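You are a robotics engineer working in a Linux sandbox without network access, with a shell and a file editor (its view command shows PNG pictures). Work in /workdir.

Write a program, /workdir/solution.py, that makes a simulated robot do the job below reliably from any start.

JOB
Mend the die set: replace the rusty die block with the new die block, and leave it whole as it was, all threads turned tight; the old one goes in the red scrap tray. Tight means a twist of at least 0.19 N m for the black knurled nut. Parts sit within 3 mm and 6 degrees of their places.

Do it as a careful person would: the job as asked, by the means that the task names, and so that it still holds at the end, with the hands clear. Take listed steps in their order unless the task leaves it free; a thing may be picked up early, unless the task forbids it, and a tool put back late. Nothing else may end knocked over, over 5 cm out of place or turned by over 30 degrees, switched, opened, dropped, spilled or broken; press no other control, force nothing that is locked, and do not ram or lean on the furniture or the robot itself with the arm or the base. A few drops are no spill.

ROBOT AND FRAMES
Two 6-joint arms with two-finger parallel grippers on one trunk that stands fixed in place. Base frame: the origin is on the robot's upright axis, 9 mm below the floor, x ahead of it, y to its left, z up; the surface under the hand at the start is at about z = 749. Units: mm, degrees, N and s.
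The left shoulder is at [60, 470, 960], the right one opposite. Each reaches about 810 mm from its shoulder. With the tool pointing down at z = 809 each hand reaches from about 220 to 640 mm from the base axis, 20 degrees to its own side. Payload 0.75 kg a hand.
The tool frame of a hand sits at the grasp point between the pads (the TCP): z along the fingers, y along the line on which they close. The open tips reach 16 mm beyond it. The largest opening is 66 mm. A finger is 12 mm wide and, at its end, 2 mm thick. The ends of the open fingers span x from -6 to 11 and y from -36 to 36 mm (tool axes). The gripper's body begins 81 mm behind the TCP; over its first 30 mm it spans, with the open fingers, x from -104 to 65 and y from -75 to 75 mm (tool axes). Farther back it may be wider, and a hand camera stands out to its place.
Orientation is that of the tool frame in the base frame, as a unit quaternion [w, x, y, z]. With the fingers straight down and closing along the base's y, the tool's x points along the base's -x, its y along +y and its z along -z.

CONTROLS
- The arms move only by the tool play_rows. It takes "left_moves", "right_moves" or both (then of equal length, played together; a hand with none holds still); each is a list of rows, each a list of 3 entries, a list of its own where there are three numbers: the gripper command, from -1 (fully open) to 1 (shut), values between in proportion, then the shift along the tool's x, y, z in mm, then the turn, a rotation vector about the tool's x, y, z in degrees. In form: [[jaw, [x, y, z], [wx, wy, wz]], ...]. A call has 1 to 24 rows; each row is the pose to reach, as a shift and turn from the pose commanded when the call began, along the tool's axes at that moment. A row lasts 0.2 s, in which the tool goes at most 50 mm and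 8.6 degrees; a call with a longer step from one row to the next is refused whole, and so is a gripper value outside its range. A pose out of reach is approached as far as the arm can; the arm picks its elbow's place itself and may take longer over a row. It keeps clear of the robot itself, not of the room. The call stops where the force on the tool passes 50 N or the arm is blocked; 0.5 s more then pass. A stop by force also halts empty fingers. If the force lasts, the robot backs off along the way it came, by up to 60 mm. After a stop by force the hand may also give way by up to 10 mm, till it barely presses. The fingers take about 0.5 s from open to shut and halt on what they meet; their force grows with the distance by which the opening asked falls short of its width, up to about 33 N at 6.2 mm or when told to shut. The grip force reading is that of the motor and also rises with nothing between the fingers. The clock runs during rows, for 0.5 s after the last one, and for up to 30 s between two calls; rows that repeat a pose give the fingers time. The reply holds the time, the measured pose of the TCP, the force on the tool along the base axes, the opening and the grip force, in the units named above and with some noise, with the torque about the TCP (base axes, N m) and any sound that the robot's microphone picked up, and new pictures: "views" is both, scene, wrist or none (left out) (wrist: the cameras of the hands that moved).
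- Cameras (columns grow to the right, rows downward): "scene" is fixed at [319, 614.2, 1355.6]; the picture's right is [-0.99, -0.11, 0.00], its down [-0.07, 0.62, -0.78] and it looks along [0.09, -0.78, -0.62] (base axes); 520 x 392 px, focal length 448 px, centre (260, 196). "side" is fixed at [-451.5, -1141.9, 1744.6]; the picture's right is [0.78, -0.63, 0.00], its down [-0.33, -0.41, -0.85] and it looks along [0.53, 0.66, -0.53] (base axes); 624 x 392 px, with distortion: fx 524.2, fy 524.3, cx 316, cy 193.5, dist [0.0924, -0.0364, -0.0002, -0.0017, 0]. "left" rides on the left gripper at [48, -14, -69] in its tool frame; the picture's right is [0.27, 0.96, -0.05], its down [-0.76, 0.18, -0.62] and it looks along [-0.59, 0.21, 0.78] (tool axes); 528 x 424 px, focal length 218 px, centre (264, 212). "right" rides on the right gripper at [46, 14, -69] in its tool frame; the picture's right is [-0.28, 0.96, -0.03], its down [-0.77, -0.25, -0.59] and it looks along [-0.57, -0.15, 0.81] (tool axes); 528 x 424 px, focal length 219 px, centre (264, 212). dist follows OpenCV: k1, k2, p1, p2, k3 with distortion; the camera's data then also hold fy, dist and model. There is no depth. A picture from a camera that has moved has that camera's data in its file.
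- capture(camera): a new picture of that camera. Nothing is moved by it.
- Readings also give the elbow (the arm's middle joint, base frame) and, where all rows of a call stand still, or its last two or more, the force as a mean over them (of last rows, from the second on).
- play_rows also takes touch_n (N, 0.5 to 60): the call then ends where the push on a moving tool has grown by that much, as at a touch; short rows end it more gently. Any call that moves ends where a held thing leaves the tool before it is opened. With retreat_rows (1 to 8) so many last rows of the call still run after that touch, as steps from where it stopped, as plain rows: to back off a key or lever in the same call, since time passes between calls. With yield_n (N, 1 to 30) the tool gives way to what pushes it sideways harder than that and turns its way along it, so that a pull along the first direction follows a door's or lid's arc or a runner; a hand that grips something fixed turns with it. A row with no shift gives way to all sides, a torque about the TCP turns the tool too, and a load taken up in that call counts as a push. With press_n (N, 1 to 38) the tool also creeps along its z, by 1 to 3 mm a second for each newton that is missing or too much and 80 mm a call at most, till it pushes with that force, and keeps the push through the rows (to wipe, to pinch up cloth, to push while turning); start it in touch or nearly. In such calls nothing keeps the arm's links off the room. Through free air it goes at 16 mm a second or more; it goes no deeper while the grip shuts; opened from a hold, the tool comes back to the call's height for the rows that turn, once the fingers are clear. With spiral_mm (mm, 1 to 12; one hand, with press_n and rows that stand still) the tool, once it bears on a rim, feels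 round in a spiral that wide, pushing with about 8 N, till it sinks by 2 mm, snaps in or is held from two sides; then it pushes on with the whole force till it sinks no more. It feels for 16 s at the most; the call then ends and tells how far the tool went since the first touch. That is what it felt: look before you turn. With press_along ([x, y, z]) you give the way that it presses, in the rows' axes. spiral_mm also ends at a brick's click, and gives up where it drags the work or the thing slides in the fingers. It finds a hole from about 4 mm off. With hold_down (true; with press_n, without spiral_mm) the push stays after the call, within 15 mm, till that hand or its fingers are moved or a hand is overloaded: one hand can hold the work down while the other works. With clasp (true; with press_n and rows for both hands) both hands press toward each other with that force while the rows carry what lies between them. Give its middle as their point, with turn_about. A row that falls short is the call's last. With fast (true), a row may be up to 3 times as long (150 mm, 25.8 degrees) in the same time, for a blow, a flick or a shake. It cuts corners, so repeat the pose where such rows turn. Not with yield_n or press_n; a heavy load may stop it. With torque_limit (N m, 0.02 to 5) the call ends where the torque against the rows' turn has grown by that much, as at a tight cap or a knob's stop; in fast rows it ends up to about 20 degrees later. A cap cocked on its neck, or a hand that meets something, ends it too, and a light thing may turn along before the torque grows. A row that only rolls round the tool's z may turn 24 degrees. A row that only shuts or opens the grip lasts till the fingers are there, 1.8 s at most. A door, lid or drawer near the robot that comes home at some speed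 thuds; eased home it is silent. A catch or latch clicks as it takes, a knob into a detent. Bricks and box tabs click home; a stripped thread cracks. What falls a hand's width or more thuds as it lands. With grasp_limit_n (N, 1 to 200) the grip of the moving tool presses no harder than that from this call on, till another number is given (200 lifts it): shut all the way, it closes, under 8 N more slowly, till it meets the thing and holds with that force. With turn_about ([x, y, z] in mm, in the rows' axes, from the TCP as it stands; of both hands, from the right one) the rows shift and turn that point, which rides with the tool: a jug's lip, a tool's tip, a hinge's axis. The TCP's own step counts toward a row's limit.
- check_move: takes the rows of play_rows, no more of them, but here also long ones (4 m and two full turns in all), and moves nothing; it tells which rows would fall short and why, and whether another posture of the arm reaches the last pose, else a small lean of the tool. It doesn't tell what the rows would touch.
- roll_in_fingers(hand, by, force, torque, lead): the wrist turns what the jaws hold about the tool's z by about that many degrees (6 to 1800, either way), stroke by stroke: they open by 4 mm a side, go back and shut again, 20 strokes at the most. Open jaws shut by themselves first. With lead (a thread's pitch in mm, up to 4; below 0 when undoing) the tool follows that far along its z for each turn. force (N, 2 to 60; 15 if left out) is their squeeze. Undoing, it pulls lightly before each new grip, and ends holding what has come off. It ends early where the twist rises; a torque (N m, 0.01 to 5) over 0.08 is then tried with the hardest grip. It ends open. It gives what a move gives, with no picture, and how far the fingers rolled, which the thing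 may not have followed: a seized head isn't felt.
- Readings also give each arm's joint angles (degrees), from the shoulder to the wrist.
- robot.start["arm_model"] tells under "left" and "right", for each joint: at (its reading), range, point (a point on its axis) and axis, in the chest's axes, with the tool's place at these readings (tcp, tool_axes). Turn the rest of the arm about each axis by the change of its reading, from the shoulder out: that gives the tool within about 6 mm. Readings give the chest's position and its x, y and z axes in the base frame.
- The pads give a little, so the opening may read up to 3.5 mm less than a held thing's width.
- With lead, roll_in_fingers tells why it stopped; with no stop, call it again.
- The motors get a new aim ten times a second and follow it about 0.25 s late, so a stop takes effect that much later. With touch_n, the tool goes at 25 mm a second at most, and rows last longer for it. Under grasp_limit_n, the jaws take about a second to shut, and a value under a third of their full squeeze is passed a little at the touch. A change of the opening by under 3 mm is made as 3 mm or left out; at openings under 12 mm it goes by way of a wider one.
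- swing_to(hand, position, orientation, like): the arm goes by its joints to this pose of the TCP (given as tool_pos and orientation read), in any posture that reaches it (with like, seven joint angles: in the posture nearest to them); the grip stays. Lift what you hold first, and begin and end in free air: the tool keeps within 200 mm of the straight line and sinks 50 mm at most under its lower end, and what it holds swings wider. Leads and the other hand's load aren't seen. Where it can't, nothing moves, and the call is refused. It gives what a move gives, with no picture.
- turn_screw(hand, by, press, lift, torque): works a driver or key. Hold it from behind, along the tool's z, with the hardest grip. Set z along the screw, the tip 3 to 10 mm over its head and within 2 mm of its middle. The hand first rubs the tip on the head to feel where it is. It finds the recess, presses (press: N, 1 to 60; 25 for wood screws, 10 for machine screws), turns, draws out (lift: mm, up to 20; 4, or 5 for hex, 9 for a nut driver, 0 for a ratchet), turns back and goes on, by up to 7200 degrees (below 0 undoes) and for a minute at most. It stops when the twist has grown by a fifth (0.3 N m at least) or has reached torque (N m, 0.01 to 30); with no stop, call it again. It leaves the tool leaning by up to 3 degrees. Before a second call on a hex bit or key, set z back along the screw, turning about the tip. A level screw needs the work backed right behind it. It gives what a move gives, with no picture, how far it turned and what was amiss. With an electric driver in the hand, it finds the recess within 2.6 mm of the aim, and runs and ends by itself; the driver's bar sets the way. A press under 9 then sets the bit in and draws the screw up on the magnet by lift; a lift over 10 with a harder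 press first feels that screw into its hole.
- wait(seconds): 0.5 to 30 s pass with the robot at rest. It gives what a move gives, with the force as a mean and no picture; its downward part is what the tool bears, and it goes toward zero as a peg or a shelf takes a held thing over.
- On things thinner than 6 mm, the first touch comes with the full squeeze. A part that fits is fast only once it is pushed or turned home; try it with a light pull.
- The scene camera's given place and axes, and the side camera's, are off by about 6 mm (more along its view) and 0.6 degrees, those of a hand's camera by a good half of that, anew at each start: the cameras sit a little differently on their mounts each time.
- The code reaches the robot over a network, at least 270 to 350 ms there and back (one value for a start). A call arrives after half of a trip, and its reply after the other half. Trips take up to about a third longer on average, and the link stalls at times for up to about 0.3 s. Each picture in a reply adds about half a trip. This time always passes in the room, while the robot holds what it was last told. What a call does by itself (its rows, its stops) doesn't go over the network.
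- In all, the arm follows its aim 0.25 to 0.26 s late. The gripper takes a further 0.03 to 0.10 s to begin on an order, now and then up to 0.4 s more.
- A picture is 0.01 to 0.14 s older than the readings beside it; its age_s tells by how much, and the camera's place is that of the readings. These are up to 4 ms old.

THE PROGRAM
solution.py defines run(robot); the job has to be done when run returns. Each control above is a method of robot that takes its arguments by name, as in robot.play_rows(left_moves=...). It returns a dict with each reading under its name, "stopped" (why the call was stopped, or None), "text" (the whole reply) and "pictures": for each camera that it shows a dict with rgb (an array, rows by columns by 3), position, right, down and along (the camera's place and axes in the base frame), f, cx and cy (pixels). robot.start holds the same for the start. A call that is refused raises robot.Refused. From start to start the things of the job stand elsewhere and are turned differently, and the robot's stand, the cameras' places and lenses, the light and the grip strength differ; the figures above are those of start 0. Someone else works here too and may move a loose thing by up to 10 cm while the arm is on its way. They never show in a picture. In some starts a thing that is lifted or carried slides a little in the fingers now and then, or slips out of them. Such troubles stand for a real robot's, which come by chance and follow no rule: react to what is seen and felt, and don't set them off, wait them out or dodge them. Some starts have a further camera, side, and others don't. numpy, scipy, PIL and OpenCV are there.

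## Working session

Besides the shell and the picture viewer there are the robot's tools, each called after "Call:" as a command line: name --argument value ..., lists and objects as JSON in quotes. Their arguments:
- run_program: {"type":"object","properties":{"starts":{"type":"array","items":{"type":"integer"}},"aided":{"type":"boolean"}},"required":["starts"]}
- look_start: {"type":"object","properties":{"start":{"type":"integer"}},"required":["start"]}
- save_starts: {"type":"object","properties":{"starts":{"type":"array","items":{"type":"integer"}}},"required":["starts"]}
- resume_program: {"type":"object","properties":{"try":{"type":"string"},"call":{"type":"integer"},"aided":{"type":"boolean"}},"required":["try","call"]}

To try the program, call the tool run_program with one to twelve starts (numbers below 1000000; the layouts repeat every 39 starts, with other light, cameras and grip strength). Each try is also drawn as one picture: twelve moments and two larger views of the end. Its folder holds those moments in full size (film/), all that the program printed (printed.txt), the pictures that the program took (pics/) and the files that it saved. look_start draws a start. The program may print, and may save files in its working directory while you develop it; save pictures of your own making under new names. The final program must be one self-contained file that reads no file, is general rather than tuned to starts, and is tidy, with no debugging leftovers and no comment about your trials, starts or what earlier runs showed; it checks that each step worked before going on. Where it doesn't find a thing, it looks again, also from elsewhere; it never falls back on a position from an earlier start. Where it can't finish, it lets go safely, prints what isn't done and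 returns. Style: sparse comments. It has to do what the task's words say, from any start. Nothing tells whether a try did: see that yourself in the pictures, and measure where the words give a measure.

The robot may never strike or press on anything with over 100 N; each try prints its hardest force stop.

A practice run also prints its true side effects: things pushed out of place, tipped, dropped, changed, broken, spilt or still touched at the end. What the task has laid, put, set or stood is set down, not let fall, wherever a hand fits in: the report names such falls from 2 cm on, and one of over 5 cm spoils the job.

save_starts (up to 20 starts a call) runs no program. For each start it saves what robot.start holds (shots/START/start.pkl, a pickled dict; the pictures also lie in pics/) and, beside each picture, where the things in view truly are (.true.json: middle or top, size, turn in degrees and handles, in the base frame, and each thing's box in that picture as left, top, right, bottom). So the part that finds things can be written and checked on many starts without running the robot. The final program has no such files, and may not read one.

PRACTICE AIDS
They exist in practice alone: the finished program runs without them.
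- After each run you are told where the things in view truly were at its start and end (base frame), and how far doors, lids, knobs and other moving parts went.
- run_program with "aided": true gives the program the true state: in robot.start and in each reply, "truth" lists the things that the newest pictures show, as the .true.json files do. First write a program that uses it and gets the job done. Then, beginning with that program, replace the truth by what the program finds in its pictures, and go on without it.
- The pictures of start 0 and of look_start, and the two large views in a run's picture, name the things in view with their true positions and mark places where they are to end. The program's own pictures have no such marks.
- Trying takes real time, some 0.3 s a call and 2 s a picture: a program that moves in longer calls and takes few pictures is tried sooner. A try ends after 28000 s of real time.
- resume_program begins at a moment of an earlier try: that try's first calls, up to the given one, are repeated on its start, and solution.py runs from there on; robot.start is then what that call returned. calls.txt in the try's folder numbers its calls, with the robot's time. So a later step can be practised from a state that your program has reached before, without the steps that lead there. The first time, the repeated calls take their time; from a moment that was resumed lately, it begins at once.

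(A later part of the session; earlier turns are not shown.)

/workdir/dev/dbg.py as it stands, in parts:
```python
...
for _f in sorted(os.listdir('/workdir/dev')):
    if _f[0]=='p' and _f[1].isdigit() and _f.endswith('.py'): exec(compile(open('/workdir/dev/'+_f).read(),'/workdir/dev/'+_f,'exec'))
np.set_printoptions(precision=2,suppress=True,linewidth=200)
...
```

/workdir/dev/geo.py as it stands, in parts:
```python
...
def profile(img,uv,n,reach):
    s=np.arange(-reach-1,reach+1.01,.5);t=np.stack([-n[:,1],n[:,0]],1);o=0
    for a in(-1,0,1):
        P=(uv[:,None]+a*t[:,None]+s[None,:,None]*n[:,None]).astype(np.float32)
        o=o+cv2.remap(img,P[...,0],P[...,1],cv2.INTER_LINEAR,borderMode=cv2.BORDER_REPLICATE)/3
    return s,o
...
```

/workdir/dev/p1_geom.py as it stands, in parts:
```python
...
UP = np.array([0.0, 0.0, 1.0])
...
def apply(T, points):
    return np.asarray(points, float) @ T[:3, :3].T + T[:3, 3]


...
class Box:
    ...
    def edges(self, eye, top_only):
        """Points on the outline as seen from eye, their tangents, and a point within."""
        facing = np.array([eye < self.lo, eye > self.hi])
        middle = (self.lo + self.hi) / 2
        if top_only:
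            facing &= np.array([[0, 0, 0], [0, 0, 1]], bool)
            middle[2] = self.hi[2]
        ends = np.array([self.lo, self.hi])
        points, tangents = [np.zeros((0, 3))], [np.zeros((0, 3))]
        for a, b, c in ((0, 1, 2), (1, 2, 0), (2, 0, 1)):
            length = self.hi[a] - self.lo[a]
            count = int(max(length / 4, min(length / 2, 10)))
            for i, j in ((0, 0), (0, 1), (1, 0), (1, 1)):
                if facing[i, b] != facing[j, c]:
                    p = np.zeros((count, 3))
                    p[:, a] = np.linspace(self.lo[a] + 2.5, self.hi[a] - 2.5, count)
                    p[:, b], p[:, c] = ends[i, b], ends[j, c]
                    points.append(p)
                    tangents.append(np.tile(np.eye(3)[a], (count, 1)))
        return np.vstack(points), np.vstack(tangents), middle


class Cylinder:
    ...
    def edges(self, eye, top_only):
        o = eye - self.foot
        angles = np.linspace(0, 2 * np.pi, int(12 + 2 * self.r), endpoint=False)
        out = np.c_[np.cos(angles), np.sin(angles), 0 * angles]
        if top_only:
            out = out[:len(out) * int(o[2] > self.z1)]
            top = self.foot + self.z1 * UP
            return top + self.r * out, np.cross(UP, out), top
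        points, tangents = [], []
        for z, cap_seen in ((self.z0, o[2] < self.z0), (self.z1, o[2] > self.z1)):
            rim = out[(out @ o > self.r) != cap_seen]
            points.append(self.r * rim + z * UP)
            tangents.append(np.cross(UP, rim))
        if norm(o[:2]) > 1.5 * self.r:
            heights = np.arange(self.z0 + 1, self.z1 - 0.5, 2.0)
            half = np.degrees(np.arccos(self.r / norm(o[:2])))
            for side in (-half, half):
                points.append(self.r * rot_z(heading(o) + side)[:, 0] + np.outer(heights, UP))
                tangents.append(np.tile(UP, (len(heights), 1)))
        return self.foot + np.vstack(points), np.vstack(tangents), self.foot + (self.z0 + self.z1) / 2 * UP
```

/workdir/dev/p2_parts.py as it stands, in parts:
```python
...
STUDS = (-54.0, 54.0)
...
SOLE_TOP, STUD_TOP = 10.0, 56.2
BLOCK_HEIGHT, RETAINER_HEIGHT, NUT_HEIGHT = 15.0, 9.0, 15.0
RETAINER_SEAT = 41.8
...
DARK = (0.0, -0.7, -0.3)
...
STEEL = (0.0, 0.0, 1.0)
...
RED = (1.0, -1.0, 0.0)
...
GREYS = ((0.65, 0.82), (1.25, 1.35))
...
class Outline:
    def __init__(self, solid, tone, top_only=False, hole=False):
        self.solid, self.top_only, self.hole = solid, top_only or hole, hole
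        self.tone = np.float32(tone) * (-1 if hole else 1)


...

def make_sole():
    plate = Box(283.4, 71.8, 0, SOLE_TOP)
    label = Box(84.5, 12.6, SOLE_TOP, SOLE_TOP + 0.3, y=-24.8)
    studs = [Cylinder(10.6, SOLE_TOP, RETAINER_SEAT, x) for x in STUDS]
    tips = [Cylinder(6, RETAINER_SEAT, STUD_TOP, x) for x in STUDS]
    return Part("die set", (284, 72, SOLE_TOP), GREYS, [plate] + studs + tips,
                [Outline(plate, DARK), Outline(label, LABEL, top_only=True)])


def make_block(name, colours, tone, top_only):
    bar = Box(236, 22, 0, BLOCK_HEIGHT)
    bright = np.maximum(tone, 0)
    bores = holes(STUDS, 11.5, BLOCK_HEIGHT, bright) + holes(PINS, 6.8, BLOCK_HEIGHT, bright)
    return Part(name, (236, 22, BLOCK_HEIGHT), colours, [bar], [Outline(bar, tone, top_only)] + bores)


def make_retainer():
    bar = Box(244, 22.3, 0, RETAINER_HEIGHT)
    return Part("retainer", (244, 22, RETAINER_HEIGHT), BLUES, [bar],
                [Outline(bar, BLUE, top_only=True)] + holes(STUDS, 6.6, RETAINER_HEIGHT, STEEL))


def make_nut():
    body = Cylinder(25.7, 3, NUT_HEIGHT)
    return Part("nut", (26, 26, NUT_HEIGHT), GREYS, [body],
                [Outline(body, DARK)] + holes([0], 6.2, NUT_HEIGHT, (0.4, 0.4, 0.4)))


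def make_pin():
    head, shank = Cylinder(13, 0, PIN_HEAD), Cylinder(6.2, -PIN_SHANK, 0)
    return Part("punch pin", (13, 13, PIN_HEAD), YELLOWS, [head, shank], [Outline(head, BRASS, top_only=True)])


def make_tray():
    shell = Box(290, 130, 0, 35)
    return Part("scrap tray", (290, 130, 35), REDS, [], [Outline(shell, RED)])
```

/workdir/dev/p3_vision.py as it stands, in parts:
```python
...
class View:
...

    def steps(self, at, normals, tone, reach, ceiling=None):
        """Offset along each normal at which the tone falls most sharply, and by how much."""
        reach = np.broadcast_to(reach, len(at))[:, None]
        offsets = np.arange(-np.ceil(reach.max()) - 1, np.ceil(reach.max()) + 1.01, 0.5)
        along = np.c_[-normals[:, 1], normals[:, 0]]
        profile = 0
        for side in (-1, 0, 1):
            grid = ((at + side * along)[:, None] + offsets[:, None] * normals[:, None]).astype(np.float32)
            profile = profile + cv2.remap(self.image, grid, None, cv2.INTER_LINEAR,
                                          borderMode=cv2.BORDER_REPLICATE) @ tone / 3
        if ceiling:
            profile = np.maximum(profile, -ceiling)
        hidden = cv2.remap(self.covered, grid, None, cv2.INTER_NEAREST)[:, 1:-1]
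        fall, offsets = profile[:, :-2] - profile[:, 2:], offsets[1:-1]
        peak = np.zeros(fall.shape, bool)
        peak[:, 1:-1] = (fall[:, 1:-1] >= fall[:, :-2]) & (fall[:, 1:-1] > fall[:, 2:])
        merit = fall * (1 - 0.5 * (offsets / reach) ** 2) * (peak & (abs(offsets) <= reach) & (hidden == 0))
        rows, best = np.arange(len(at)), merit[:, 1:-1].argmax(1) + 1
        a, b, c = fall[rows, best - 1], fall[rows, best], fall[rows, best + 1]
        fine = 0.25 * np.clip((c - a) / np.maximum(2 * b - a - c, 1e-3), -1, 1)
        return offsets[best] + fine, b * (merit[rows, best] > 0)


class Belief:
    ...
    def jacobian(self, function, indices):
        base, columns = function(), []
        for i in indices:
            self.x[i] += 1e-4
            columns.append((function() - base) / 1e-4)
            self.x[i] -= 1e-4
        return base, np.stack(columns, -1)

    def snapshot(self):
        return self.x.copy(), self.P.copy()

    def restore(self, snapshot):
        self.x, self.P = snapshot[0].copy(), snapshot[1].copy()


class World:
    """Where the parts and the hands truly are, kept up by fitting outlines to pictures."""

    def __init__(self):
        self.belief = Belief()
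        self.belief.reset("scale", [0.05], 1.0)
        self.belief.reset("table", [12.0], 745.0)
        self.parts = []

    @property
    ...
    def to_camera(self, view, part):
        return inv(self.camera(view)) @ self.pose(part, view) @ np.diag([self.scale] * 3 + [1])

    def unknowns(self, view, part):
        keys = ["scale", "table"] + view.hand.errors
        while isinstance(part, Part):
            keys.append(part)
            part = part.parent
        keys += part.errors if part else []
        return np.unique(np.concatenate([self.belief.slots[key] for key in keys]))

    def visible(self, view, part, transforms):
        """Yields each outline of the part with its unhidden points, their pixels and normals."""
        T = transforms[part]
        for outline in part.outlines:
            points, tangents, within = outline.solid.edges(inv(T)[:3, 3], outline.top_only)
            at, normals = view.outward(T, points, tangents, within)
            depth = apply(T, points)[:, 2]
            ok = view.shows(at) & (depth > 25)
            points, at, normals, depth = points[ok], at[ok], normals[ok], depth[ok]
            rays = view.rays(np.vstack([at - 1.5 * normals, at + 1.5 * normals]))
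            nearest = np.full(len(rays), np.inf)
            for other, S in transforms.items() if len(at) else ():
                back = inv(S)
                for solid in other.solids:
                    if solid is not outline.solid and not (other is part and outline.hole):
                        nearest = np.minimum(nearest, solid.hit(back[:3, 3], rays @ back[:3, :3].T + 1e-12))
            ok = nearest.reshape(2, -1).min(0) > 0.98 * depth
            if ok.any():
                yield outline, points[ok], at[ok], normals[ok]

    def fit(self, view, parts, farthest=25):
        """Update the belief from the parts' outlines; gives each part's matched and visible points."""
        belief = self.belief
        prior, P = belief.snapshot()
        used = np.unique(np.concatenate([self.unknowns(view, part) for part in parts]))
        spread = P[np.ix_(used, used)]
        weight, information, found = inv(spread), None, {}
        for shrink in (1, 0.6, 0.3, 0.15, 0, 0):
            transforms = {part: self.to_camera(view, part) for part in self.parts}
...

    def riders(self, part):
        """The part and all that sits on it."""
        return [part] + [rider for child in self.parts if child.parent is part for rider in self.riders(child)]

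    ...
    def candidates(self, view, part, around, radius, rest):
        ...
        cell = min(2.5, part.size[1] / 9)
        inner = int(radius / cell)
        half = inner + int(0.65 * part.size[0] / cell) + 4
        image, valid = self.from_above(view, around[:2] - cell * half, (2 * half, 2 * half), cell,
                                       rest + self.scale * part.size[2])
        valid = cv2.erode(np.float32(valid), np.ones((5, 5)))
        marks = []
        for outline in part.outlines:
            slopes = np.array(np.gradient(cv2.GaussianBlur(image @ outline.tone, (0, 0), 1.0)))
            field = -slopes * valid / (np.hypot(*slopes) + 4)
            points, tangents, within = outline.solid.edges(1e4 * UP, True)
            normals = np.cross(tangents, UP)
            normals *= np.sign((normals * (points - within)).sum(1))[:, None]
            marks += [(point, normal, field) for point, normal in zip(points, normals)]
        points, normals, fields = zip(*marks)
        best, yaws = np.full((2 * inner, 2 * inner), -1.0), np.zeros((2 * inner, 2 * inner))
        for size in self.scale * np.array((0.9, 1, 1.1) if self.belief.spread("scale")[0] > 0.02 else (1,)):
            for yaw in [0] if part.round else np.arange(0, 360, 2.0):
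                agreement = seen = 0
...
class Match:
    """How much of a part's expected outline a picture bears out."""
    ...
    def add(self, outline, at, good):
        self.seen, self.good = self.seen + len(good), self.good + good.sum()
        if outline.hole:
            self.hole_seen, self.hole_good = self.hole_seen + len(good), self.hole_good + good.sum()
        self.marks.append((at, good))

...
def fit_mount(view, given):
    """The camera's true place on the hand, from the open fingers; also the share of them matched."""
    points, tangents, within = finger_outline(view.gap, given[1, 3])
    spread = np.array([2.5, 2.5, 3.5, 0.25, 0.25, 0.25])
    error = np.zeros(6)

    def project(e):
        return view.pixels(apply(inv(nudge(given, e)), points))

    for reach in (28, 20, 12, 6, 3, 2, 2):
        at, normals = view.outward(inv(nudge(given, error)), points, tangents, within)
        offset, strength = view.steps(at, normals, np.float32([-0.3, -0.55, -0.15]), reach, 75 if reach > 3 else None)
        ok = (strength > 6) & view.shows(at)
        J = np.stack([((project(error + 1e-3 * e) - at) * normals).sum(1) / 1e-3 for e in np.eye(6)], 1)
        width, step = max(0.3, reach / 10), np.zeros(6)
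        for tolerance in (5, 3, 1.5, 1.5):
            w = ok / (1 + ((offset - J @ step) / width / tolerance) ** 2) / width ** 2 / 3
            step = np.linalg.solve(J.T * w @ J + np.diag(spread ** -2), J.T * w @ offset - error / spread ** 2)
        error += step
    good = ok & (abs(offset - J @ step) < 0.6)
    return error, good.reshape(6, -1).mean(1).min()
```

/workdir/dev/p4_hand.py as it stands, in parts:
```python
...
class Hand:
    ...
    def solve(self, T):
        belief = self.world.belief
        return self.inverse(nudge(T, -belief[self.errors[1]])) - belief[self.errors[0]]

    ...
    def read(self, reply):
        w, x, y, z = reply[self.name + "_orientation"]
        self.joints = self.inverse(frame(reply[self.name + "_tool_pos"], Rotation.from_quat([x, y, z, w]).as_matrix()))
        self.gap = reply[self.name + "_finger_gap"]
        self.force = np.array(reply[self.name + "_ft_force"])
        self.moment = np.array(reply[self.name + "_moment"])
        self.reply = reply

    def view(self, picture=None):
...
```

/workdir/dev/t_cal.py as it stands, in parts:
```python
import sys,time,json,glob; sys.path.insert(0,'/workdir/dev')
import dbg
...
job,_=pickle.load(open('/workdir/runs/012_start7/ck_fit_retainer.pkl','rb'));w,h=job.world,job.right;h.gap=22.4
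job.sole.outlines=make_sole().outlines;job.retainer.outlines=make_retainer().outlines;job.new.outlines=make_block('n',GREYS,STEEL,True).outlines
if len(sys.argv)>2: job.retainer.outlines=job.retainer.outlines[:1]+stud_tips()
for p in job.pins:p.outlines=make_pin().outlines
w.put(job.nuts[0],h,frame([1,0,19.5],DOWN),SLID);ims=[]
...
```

```bash
cd /workdir && python3 - <<'EOF'
import re
def sub(f,a,b):
    s=open(f).read();assert s.count(a)==1,(f,a,s.count(a));open(f,'w').write(s.replace(a,b))
f='dev/p1_geom.py'
sub(f,'"""Points on the outline as seen from eye, their tangents, and a point within."""','"""Points on the outline as seen from eye, their tangents, a point within, and their edges\' numbers."""')
sub(f,"return np.vstack(points), np.vstack(tangents), middle\n","numbers = np.repeat(np.arange(len(points)), [len(p) for p in points])\n        return np.vstack(points), np.vstack(tangents), middle, numbers\n")
sub(f,"return top + self.r * out, np.cross(UP, out), top\n","return top + self.r * out, np.cross(UP, out), top, np.zeros(len(out), int)\n")
sub(f,"        return self.foot + np.vstack(points), np.vstack(tangents), self.foot + (self.z0 + self.z1) / 2 * UP\n",
"        points, middle = self.foot + np.vstack(points), self.foot + (self.z0 + self.z1) / 2 * UP\n        return points, np.vstack(tangents), middle, np.zeros(len(points), int)\n")
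f='dev/p2_parts.py'
sub(f,'''    def __init__(self, solid, tone, top_only=False, hole=False):
        self.solid, self.top_only, self.hole = solid, top_only or hole, hole
''','''    """The edges of a solid; each may show some mm off its place, the more where shadows adjoin it."""

    def __init__(self, solid, tone, top_only=False, hole=False, off=0.12):
        self.solid, self.top_only, self.hole, self.off = solid, top_only or hole, hole, off
''')
sub(f,"[Outline(plate, DARK), ","[Outline(plate, DARK, off=0.5), ")
sub(f,"[Outline(body, DARK)]","[Outline(body, DARK, off=0.2)]")
sub(f,"[Outline(shell, RED)]","[Outline(shell, RED, off=0.5)]")
sub(f,"def make_sole():",'''def stud_tips():
    return [Outline(Cylinder(5.8, RETAINER_HEIGHT, STUD_TOP - RETAINER_SEAT - 0.6, x), (1, 0, 0)) for x in STUDS]


def make_sole():''')
f='dev/p3_vision.py'
sub(f,"with its unhidden points, their pixels and normals.","with its unhidden points and their pixels, normals and edges.")
sub(f,"points, tangents, within = outline.solid.edges(inv(T)","points, tangents, within, edges = outline.solid.edges(inv(T)")
sub(f,"points, at, normals, depth = points[ok], at[ok], normals[ok], depth[ok]","points, at, normals, edges, depth = points[ok], at[ok], normals[ok], edges[ok], depth[ok]")
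sub(f,"yield outline, points[ok], at[ok], normals[ok]","yield outline, points[ok], at[ok], normals[ok], edges[ok]")
sub(f,"points, tangents, within = outline.solid.edges(1e4","points, tangents, within, _ = outline.solid.edges(1e4")
s=open(f).read()
a=s.index("    def fit(self, view, parts");b=s.index("    def riders(")
s=s[:a]+'''    def measure(self, view, parts, used, spread, shrink, farthest):
        """Yields, outline by outline, the edge offsets found and how they depend on the used unknowns."""
        transforms = {part: self.to_camera(view, part) for part in self.parts}
        for part in parts:
            own = self.unknowns(view, part)
            outlines = list(self.visible(view, part, transforms))
            if outlines:
                T, dT = self.belief.jacobian(lambda: self.to_camera(view, part), own)
            for outline, points, at, normals, edges in outlines:
                seen = apply(T, points)
                zoom = view.f / seen[:, 2]
                slope = np.c_[normals, -(normals * seen[:, :2]).sum(1) / seen[:, 2]] * zoom[:, None]
                J = np.zeros((len(at), len(used)))
                J[:, np.searchsorted(used, own)] = np.einsum(
                    "ni,ijk,nj->nk", slope, dT[:3], np.c_[points, np.ones(len(at))], optimize=True)
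                doubt = np.minimum(2.5 * np.sqrt((J @ spread * J).sum(1)), farthest * zoom)
                bias = np.hypot(0.15, outline.off * zoom)
                reach = np.maximum(1.5 + 2 * bias, shrink * np.minimum(doubt, 24))
                offset, strength = view.steps(at, normals, outline.tone, reach)
                yield (part, outline, at), J, np.where(strength > 2.5, offset, np.inf), reach, bias, edges

    def fit(self, view, parts, farthest=25):
        """Update the belief from the parts' outlines; gives how well each part matched."""
        belief = self.belief
        prior, P = belief.snapshot()
        used = np.unique(np.concatenate([self.unknowns(view, part) for part in parts]))
        spread = P[np.ix_(used, used)]
        weight, found = inv(spread), {part: Match() for part in parts}
        for shrink in (1, 0.6, 0.3, 0.15, 0, 0):
            measured = list(zip(*self.measure(view, parts, used, spread, shrink, farthest)))
            if not measured:
                belief.restore((prior, P))
                return found
            J, miss, reach, bias = map(np.concatenate, measured[1:5])
            edges = np.concatenate([16 * i + numbers for i, numbers in enumerate(measured[5])])
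            step, narrowed = robust_step(J, miss, np.maximum(0.35, reach / 7), bias, edges,
                                         weight, (prior - belief.x)[used])
            belief.x[used] += step
        good = np.split(abs(miss - J @ step) < 0.6 + 1.3 * bias, np.cumsum([len(m) for m in measured[2]]))
        for (part, outline, at), ok in zip(measured[0], good):
            found[part].add(outline, at, ok)
        gain = P[:, used] @ weight
        belief.x = prior + gain @ (belief.x - prior)[used]
        P = P - gain @ (spread - narrowed) @ gain.T
        belief.P = (P + P.T) / 2
        return found

'''+s[b:]
s=s.replace('''class World:
''','''def robust_step(J, miss, width, bias, edges, weight, pull):
    """The step that best explains the misses, and its covariance; stray points and whole stray edges count little."""
    _, first, edges = np.unique(edges, return_index=True, return_inverse=True)
    n, found = len(pull), np.isfinite(miss)
    J, miss = np.c_[J, np.eye(len(first))[edges]], np.where(found, miss, 0)
    step = np.zeros(J.shape[1])
    for tolerance in (5, 3, 2, 1.5, 1.5):
        w = found / (1 + ((miss - J @ step) / width / tolerance) ** 2) / width ** 2 / 3
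        information = J.T * w @ J
        information[:n, :n] += weight
        information[n:, n:] += np.diag(1 / (bias[first] ** 2 + (step[n:] / tolerance) ** 2))
        step = np.linalg.solve(information, J.T * w @ miss + np.r_[weight @ pull, np.zeros(len(first))])
    return step[:n], inv(information)[:n, :n]


class World:
''')
open(f,'w').write(s)
sub('dev/t_cal.py',"job.sole.outlines=make_sole().outlines;job.retainer.outlines=make_retainer().outlines;job.new.outlines=make_block('n',GREYS,STEEL,True).outlines",
"for a,b in((job.sole,make_sole()),(job.retainer,make_retainer()),(job.new,make_block('n',GREYS,STEEL,True))): a.outlines,a.solids=b.outlines,b.solids")
sub('dev/t_cal.py',"for p in job.pins:p.outlines=make_pin().outlines","for p in job.pins:b=make_pin();p.outlines,p.solids=b.outlines,b.solids")
EOF
python3 dev/t_cal.py 1; python3 dev/t_cal.py 0.2 tips
```

```text
0 True [0.08 3.2  2.19 2.22] [[0.99, 0.96], [0.98, 0.95]] [ 0.07  0.02 -0.05  0.1   0.12  0.  ] [1.16]
5 True [-0.28 -2.08 -1.71  0.08] [[1.0, 0.99], [1.0, 0.98]] [-0.01  0.02  0.48 -0.09 -0.06 -0.  ] [1.34]
7 True [ 1.   -1.21  6.41 -1.81] [[0.92, 1.0], [0.79, 1.0]] [ 0.04  0.01 -0.13  0.12  0.08  0.  ] [1.]
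8 True [-0.08 13.72 -6.55  3.18] [[1.0, 0.97], [0.98, 0.93]] [-0.   -0.12  0.24 -0.05  0.13  0.  ] [1.24]
12 True [-0.26 -1.17  3.77  0.02] [[0.99, 0.99], [1.0, 0.99]] [ 0.07  0.01  0.04 -0.03  0.04 -0.  ] [1.09]
14 True [ 0.09  0.94 -1.69 -2.3 ] [[1.0, 1.0], [0.95, 0.97]] [-0.02 -0.02 -0.09 -0.07  0.01 -0.  ] [1.08]
20 True [ 0.12  6.74 -5.88  1.56] [[0.99, 1.0], [0.78, 0.94]] [-0.   -0.03 -0.03 -0.16 -0.04  0.  ] [1.19]
26 True [-0.22 -4.03  1.42 -0.81] [[1.0, 0.99], [1.0, 0.97]] [-0.04  0.05 -0.13 -0.05  0.07  0.  ] [1.06]
27 True [ 0.2   5.13 -5.11  3.59] [[0.98, 1.0], [0.89, 0.95]] [ 0.02  0.02  0.12 -0.07  0.2   0.  ] [1.24]
30 True [ 0.61  2.9  -1.32  4.25] [[1.0, 0.99], [0.99, 0.92]] [-0.02  0.    0.02  0.04  0.   -0.  ] [1.07]
[ 0.13  2.41 -0.85  1.  ] [0.38 4.95 4.07 2.18]
474_right.json [-0.78  0.86 18.53] [ 0.03 -0.    0.29 -0.01  0.18 -0.  ] ['131/131', '32/32', '54/59']
478_right.json [-1.88 -0.83 17.13] [-0.01  0.07  0.18 -0.15  0.2   0.  ] ['77/106', '28/32', '53/58']
483_right.json [ 2.58 -0.33 18.69] [-0.07 -0.01 -0.42 -0.06  0.15 -0.  ] ['37/117', '51/51', '51/71']
485_right.json [ 1.91  2.91 11.78] [-0.07 -0.   -0.58 -0.07  0.16 -0.  ] ['16/91', '46/46', '42/42']
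489_right.json [ 1.15  2.89 11.66] [-0.07  0.   -0.75 -0.07  0.14 -0.  ] ['17/99', '46/46', '29/42']
495_right.json [ 1.    2.79 11.55] [-0.07  0.   -0.84 -0.08  0.15 -0.  ] ['21/106', '46/46', '42/42']
501_right.json [1.73 1.98 9.32] [-0.06  0.   -0.79 -0.1   0.16 -0.  ] ['15/83', '46/46', '39/42']
507_right.json [3.45 0.66 4.13] [-0.06  0.   -0.68 -0.1   0.17 -0.  ] ['10/81', '45/45', '39/42']
509_right.json [ 4.34 -1.05  8.21] [-0.06  0.   -0.76 -0.12  0.16 -0.  ] ['26/101', '48/48', '59/61']
516_right.json [ 7.18 -1.9   0.99] [-0.05  0.   -0.74 -0.09  0.14 -0.  ] ['12/84', '47/47', '56/60']
523_right.json [  7.23 -16.29  -4.73] [-0.03 -0.11 -0.07 -0.04 -0.11 -0.  ] ['113/114', '88/99']
0 True [-0.    3.94  1.37  3.96] [[0.99, 0.96], [0.98, 0.95]] [ 0.16  0.08 -0.04  0.1   0.12  0.01] [1.06]
5 True [-0.45 -1.91 -1.9   0.82] [[1.0, 0.97], [1.0, 0.98]] [-0.03  0.03  0.54 -0.09 -0.06 -0.02] [1.23]
7 True [ 0.96 -0.84  5.88 -0.52] [[0.92, 1.0], [0.79, 1.0]] [ 0.08  0.04 -0.15  0.12  0.09  0.  ] [0.89]
8 True [ 0.39 14.62 -6.94  1.94] [[1.0, 0.97], [0.97, 0.93]] [ 0.04 -0.27  0.05 -0.09  0.13 -0.  ] [1.01]
12 True [-0.61 -0.75  4.02 -0.6 ] [[0.99, 0.96], [1.0, 0.99]] [ 0.22 -0.12  0.15 -0.02  0.04  0.  ] [0.84]
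14 True [-0.04  0.43 -1.67 -2.19] [[1.0, 1.0], [0.96, 0.97]] [ 0.03 -0.03 -0.04 -0.08 -0.01 -0.01] [0.94]
20 True [-0.28  6.51 -5.81  0.95] [[0.99, 1.0], [0.79, 0.94]] [ 0.04 -0.06  0.1  -0.14 -0.04  0.  ] [0.96]
26 True [-0.66 -4.44  1.15  1.66] [[1.0, 0.99], [1.0, 0.97]] [-0.03  0.16 -0.04 -0.02  0.07 -0.  ] [0.88]
27 True [ 0.16  5.51 -5.19  4.83] [[0.98, 1.0], [0.9, 0.95]] [ 0.06  0.07  0.11 -0.06  0.2   0.01] [0.97]
30 True [ 0.64  2.86 -1.18  3.72] [[1.0, 0.99], [0.99, 0.92]] [-0.08  0.02  0.01  0.04  0.01 -0.01] [0.88]
[ 0.01  2.59 -1.03  1.46] [0.51 5.18 4.   2.12]
474_right.json [-0.57  0.88 18.49] [-0.01  0.02  0.27  0.03  0.18 -0.02] ['131/131', '32/32', '55/56']
478_right.json [-1.41 -0.75 17.16] [-0.22  0.38  0.17  0.07  0.19  0.01] ['79/106', '26/32', '54/55']
483_right.json [ 2.45 -0.14 18.68] [-0.49  0.21 -0.49 -0.01  0.22  0.  ] ['42/117', '51/51', '51/66']
485_right.json [ 1.9   3.05 11.9 ] [-0.5   0.31 -0.52 -0.03  0.22 -0.  ] ['17/84', '46/46', '42/42']
489_right.json [ 1.08  2.97 11.75] [-0.51  0.33 -0.72 -0.05  0.21 -0.  ] ['17/99', '46/46', '30/42']
495_right.json [ 0.96  2.89 11.65] [-0.51  0.35 -0.8  -0.07  0.21 -0.  ] ['19/99', '46/46', '42/42']
501_right.json [1.64 2.06 9.4 ] [-0.49  0.33 -0.77 -0.09  0.23  0.  ] ['16/83', '46/46', '39/42']
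507_right.json [3.42 0.77 4.26] [-0.47  0.34 -0.6  -0.1   0.22 -0.  ] ['13/81', '45/45', '39/42']
509_right.json [ 4.27 -0.97  8.36] [-0.46  0.34 -0.68 -0.13  0.21 -0.  ] ['28/101', '48/48', '59/61']
516_right.json [ 7.11 -1.86  1.09] [-0.42  0.3  -0.7  -0.11  0.2  -0.  ] ['13/84', '47/47', '56/60']
523_right.json [  7.21 -16.42  -4.43] [-0.4  -0.3   0.14 -0.03 -0.21 -0.03] ['113/114', '100/108']
```

```bash
cd /workdir && cat > dev/ed.py <<'EOF'
def sub(f,a,b):
    f='/workdir/dev/'+[x for x in __import__('os').listdir('/workdir/dev') if x.startswith(f) and x.endswith('.py')][0]
    s=open(f).read();assert s.count(a)==1,(f,a,s.count(a));open(f,'w').write(s.replace(a,b))
def between(f,a,b,new):
    f='/workdir/dev/'+[x for x in __import__('os').listdir('/workdir/dev') if x.startswith(f) and x.endswith('.py')][0]
    s=open(f).read();assert s.count(a)==1,(f,a,s.count(a));i=s.index(a);j=s.index(b,i+1) if b else len(s);open(f,'w').write(s[:i]+new+s[j:])
EOF
cd dev && python3 - <<'EOF'
from ed import *
sub('p2',"self.tone = np.float32(tone) * (-1 if hole else 1)","self.tones = np.float32(tones).reshape(-1, 3).T * (-1 if hole else 1)")
sub('p2',"def __init__(self, solid, tone, ","def __init__(self, solid, tones, ")
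sub('p2',"[Outline(plate, DARK, off=0.5), ","[Outline(plate, [DARK, STEEL], top_only=True, off=0.4), ")
sub('p3',"def steps(self, at, normals, tone, reach","def steps(self, at, normals, tones, reach")
sub('p3',"at which the tone falls","at which one of the tones falls")
sub('p3',"@ tone / 3","@ tones / 3")
sub('p3',"fall, offsets = profile[:, :-2] - profile[:, 2:], offsets[1:-1]","fall, offsets = (profile[:, :-2] - profile[:, 2:]).max(2), offsets[1:-1]")
sub('p3',"normals, outline.tone, reach","normals, outline.tones, reach")
sub('p3',"image @ outline.tone,","image @ outline.tones[:, 0],")
sub('p3',"np.float32([-0.3, -0.55, -0.15])","np.float32([[-0.3], [-0.55], [-0.15]])")
EOF
cd ..; python3 dev/t_cal.py 1 tips
```

```text
0 True [0.1  3.22 2.26 2.15] [[0.99, 0.97], [0.98, 0.95]] [ 0.07  0.01 -0.05  0.12  0.12  0.  ] [1.16]
5 True [-0.37 -2.07 -1.68  0.05] [[1.0, 0.99], [1.0, 1.0]] [-0.    0.02  0.45 -0.09 -0.07 -0.  ] [1.34]
7 True [ 1.12 -1.42  6.28 -2.16] [[0.9, 1.0], [0.87, 1.0]] [ 0.05  0.02 -0.13  0.07  0.04  0.  ] [1.]
8 True [-0.01 13.46 -6.14  3.22] [[0.78, 0.97], [0.99, 0.93]] [-0.01 -0.12  0.24 -0.03  0.16  0.  ] [1.24]
12 True [-0.29 -1.18  3.69  0.16] [[0.99, 1.0], [1.0, 0.99]] [ 0.08  0.    0.06 -0.04  0.06 -0.  ] [1.09]
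14 True [ 0.1   0.93 -1.75 -2.35] [[1.0, 1.0], [0.95, 0.97]] [-0.02 -0.02 -0.08 -0.06  0.02 -0.  ] [1.08]
20 True [ 0.14  6.72 -5.89  1.49] [[0.99, 1.0], [0.79, 0.94]] [-0.   -0.03 -0.03 -0.16 -0.02  0.  ] [1.18]
26 True [-0.23 -4.05  1.4  -0.82] [[1.0, 0.99], [1.0, 0.99]] [-0.04  0.05 -0.12 -0.06  0.07  0.  ] [1.06]
27 True [ 0.08  5.56 -4.05  3.97] [[0.98, 1.0], [0.99, 0.94]] [ 0.02  0.01  0.11  0.06  0.19 -0.  ] [1.23]
30 True [ 0.4   2.45 -0.65  4.36] [[1.0, 1.0], [0.99, 0.92]] [-0.04  0.01  0.04 -0.   -0.07 -0.  ] [1.06]
[ 0.11  2.36 -0.65  1.01] [0.4  4.93 3.88 2.3 ]
474_right.json [-0.49  0.8  18.64] [ 0.03 -0.02  0.4   0.1   0.19  0.  ] ['126/126', '32/32', '55/56']
478_right.json [-1.49 -0.75 17.28] [-0.01  0.05  0.29  0.02  0.13  0.  ] ['98/106', '25/32', '54/56']
483_right.json [ 2.69 -0.07 18.83] [-0.06 -0.   -0.32  0.12  0.09 -0.  ] ['63/106', '51/51', '52/69']
485_right.json [ 2.22  3.13 12.17] [-0.06 -0.01 -0.26  0.22  0.1  -0.01] ['54/90', '46/46', '42/43']
489_right.json [ 1.62  3.17 12.26] [-0.06 -0.01 -0.24  0.3   0.12 -0.01] ['37/91', '46/46', '29/43']
495_right.json [ 1.61  3.15 12.31] [-0.06 -0.01 -0.19  0.35  0.13 -0.01] ['28/91', '46/46', '42/44']
501_right.json [ 2.27  2.37 10.08] [-0.06 -0.02 -0.15  0.38  0.09 -0.01] ['25/74', '44/46', '39/43']
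507_right.json [3.99 1.01 4.84] [-0.05 -0.01 -0.08  0.38  0.05 -0.  ] ['16/73', '43/45', '40/42']
509_right.json [ 5.01 -0.72  9.04] [-0.05 -0.02 -0.06  0.4   0.04 -0.  ] ['21/93', '47/48', '56/61']
516_right.json [ 7.9  -1.53  1.8 ] [-0.05 -0.02 -0.06  0.42  0.   -0.  ] ['18/75', '46/47', '56/60']
523_right.json [  7.31 -16.42  -4.37] [-0.05 -0.02  0.16 -0.01 -0.19  0.  ] ['89/114', '101/109']
```

View /tmp/m.jpg

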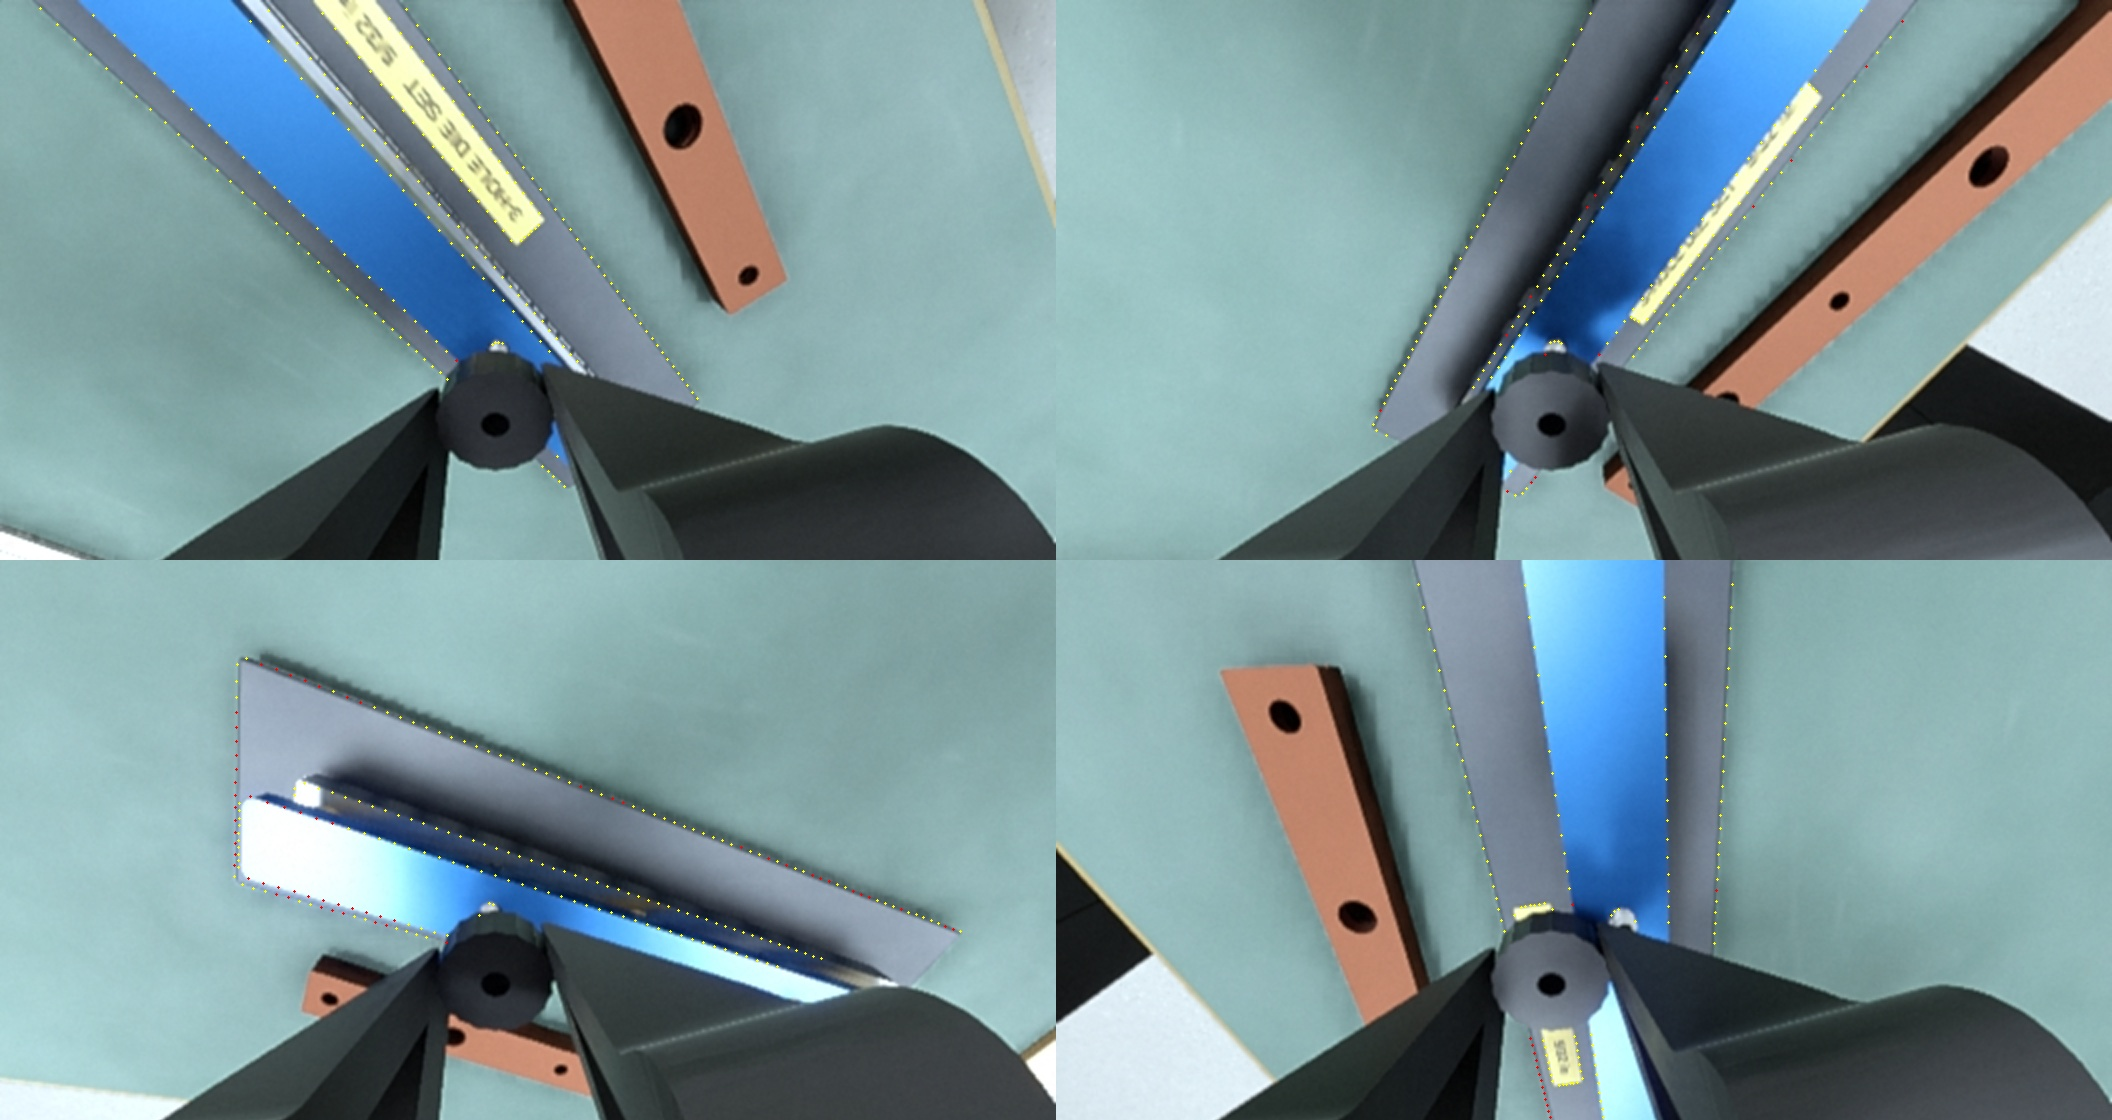

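```bash
cd /workdir && sed -i 's/^cv2.imwrite.*/cv2.imwrite("\/tmp\/m.png",cv2.resize(ims[7][80:420,200:1020],None,fx=2,fy=2,interpolation=cv2.INTER_CUBIC))/' dev/t_cal.py && python3 dev/t_cal.py 1 tips >/dev/null
```

```text
(no output)
```

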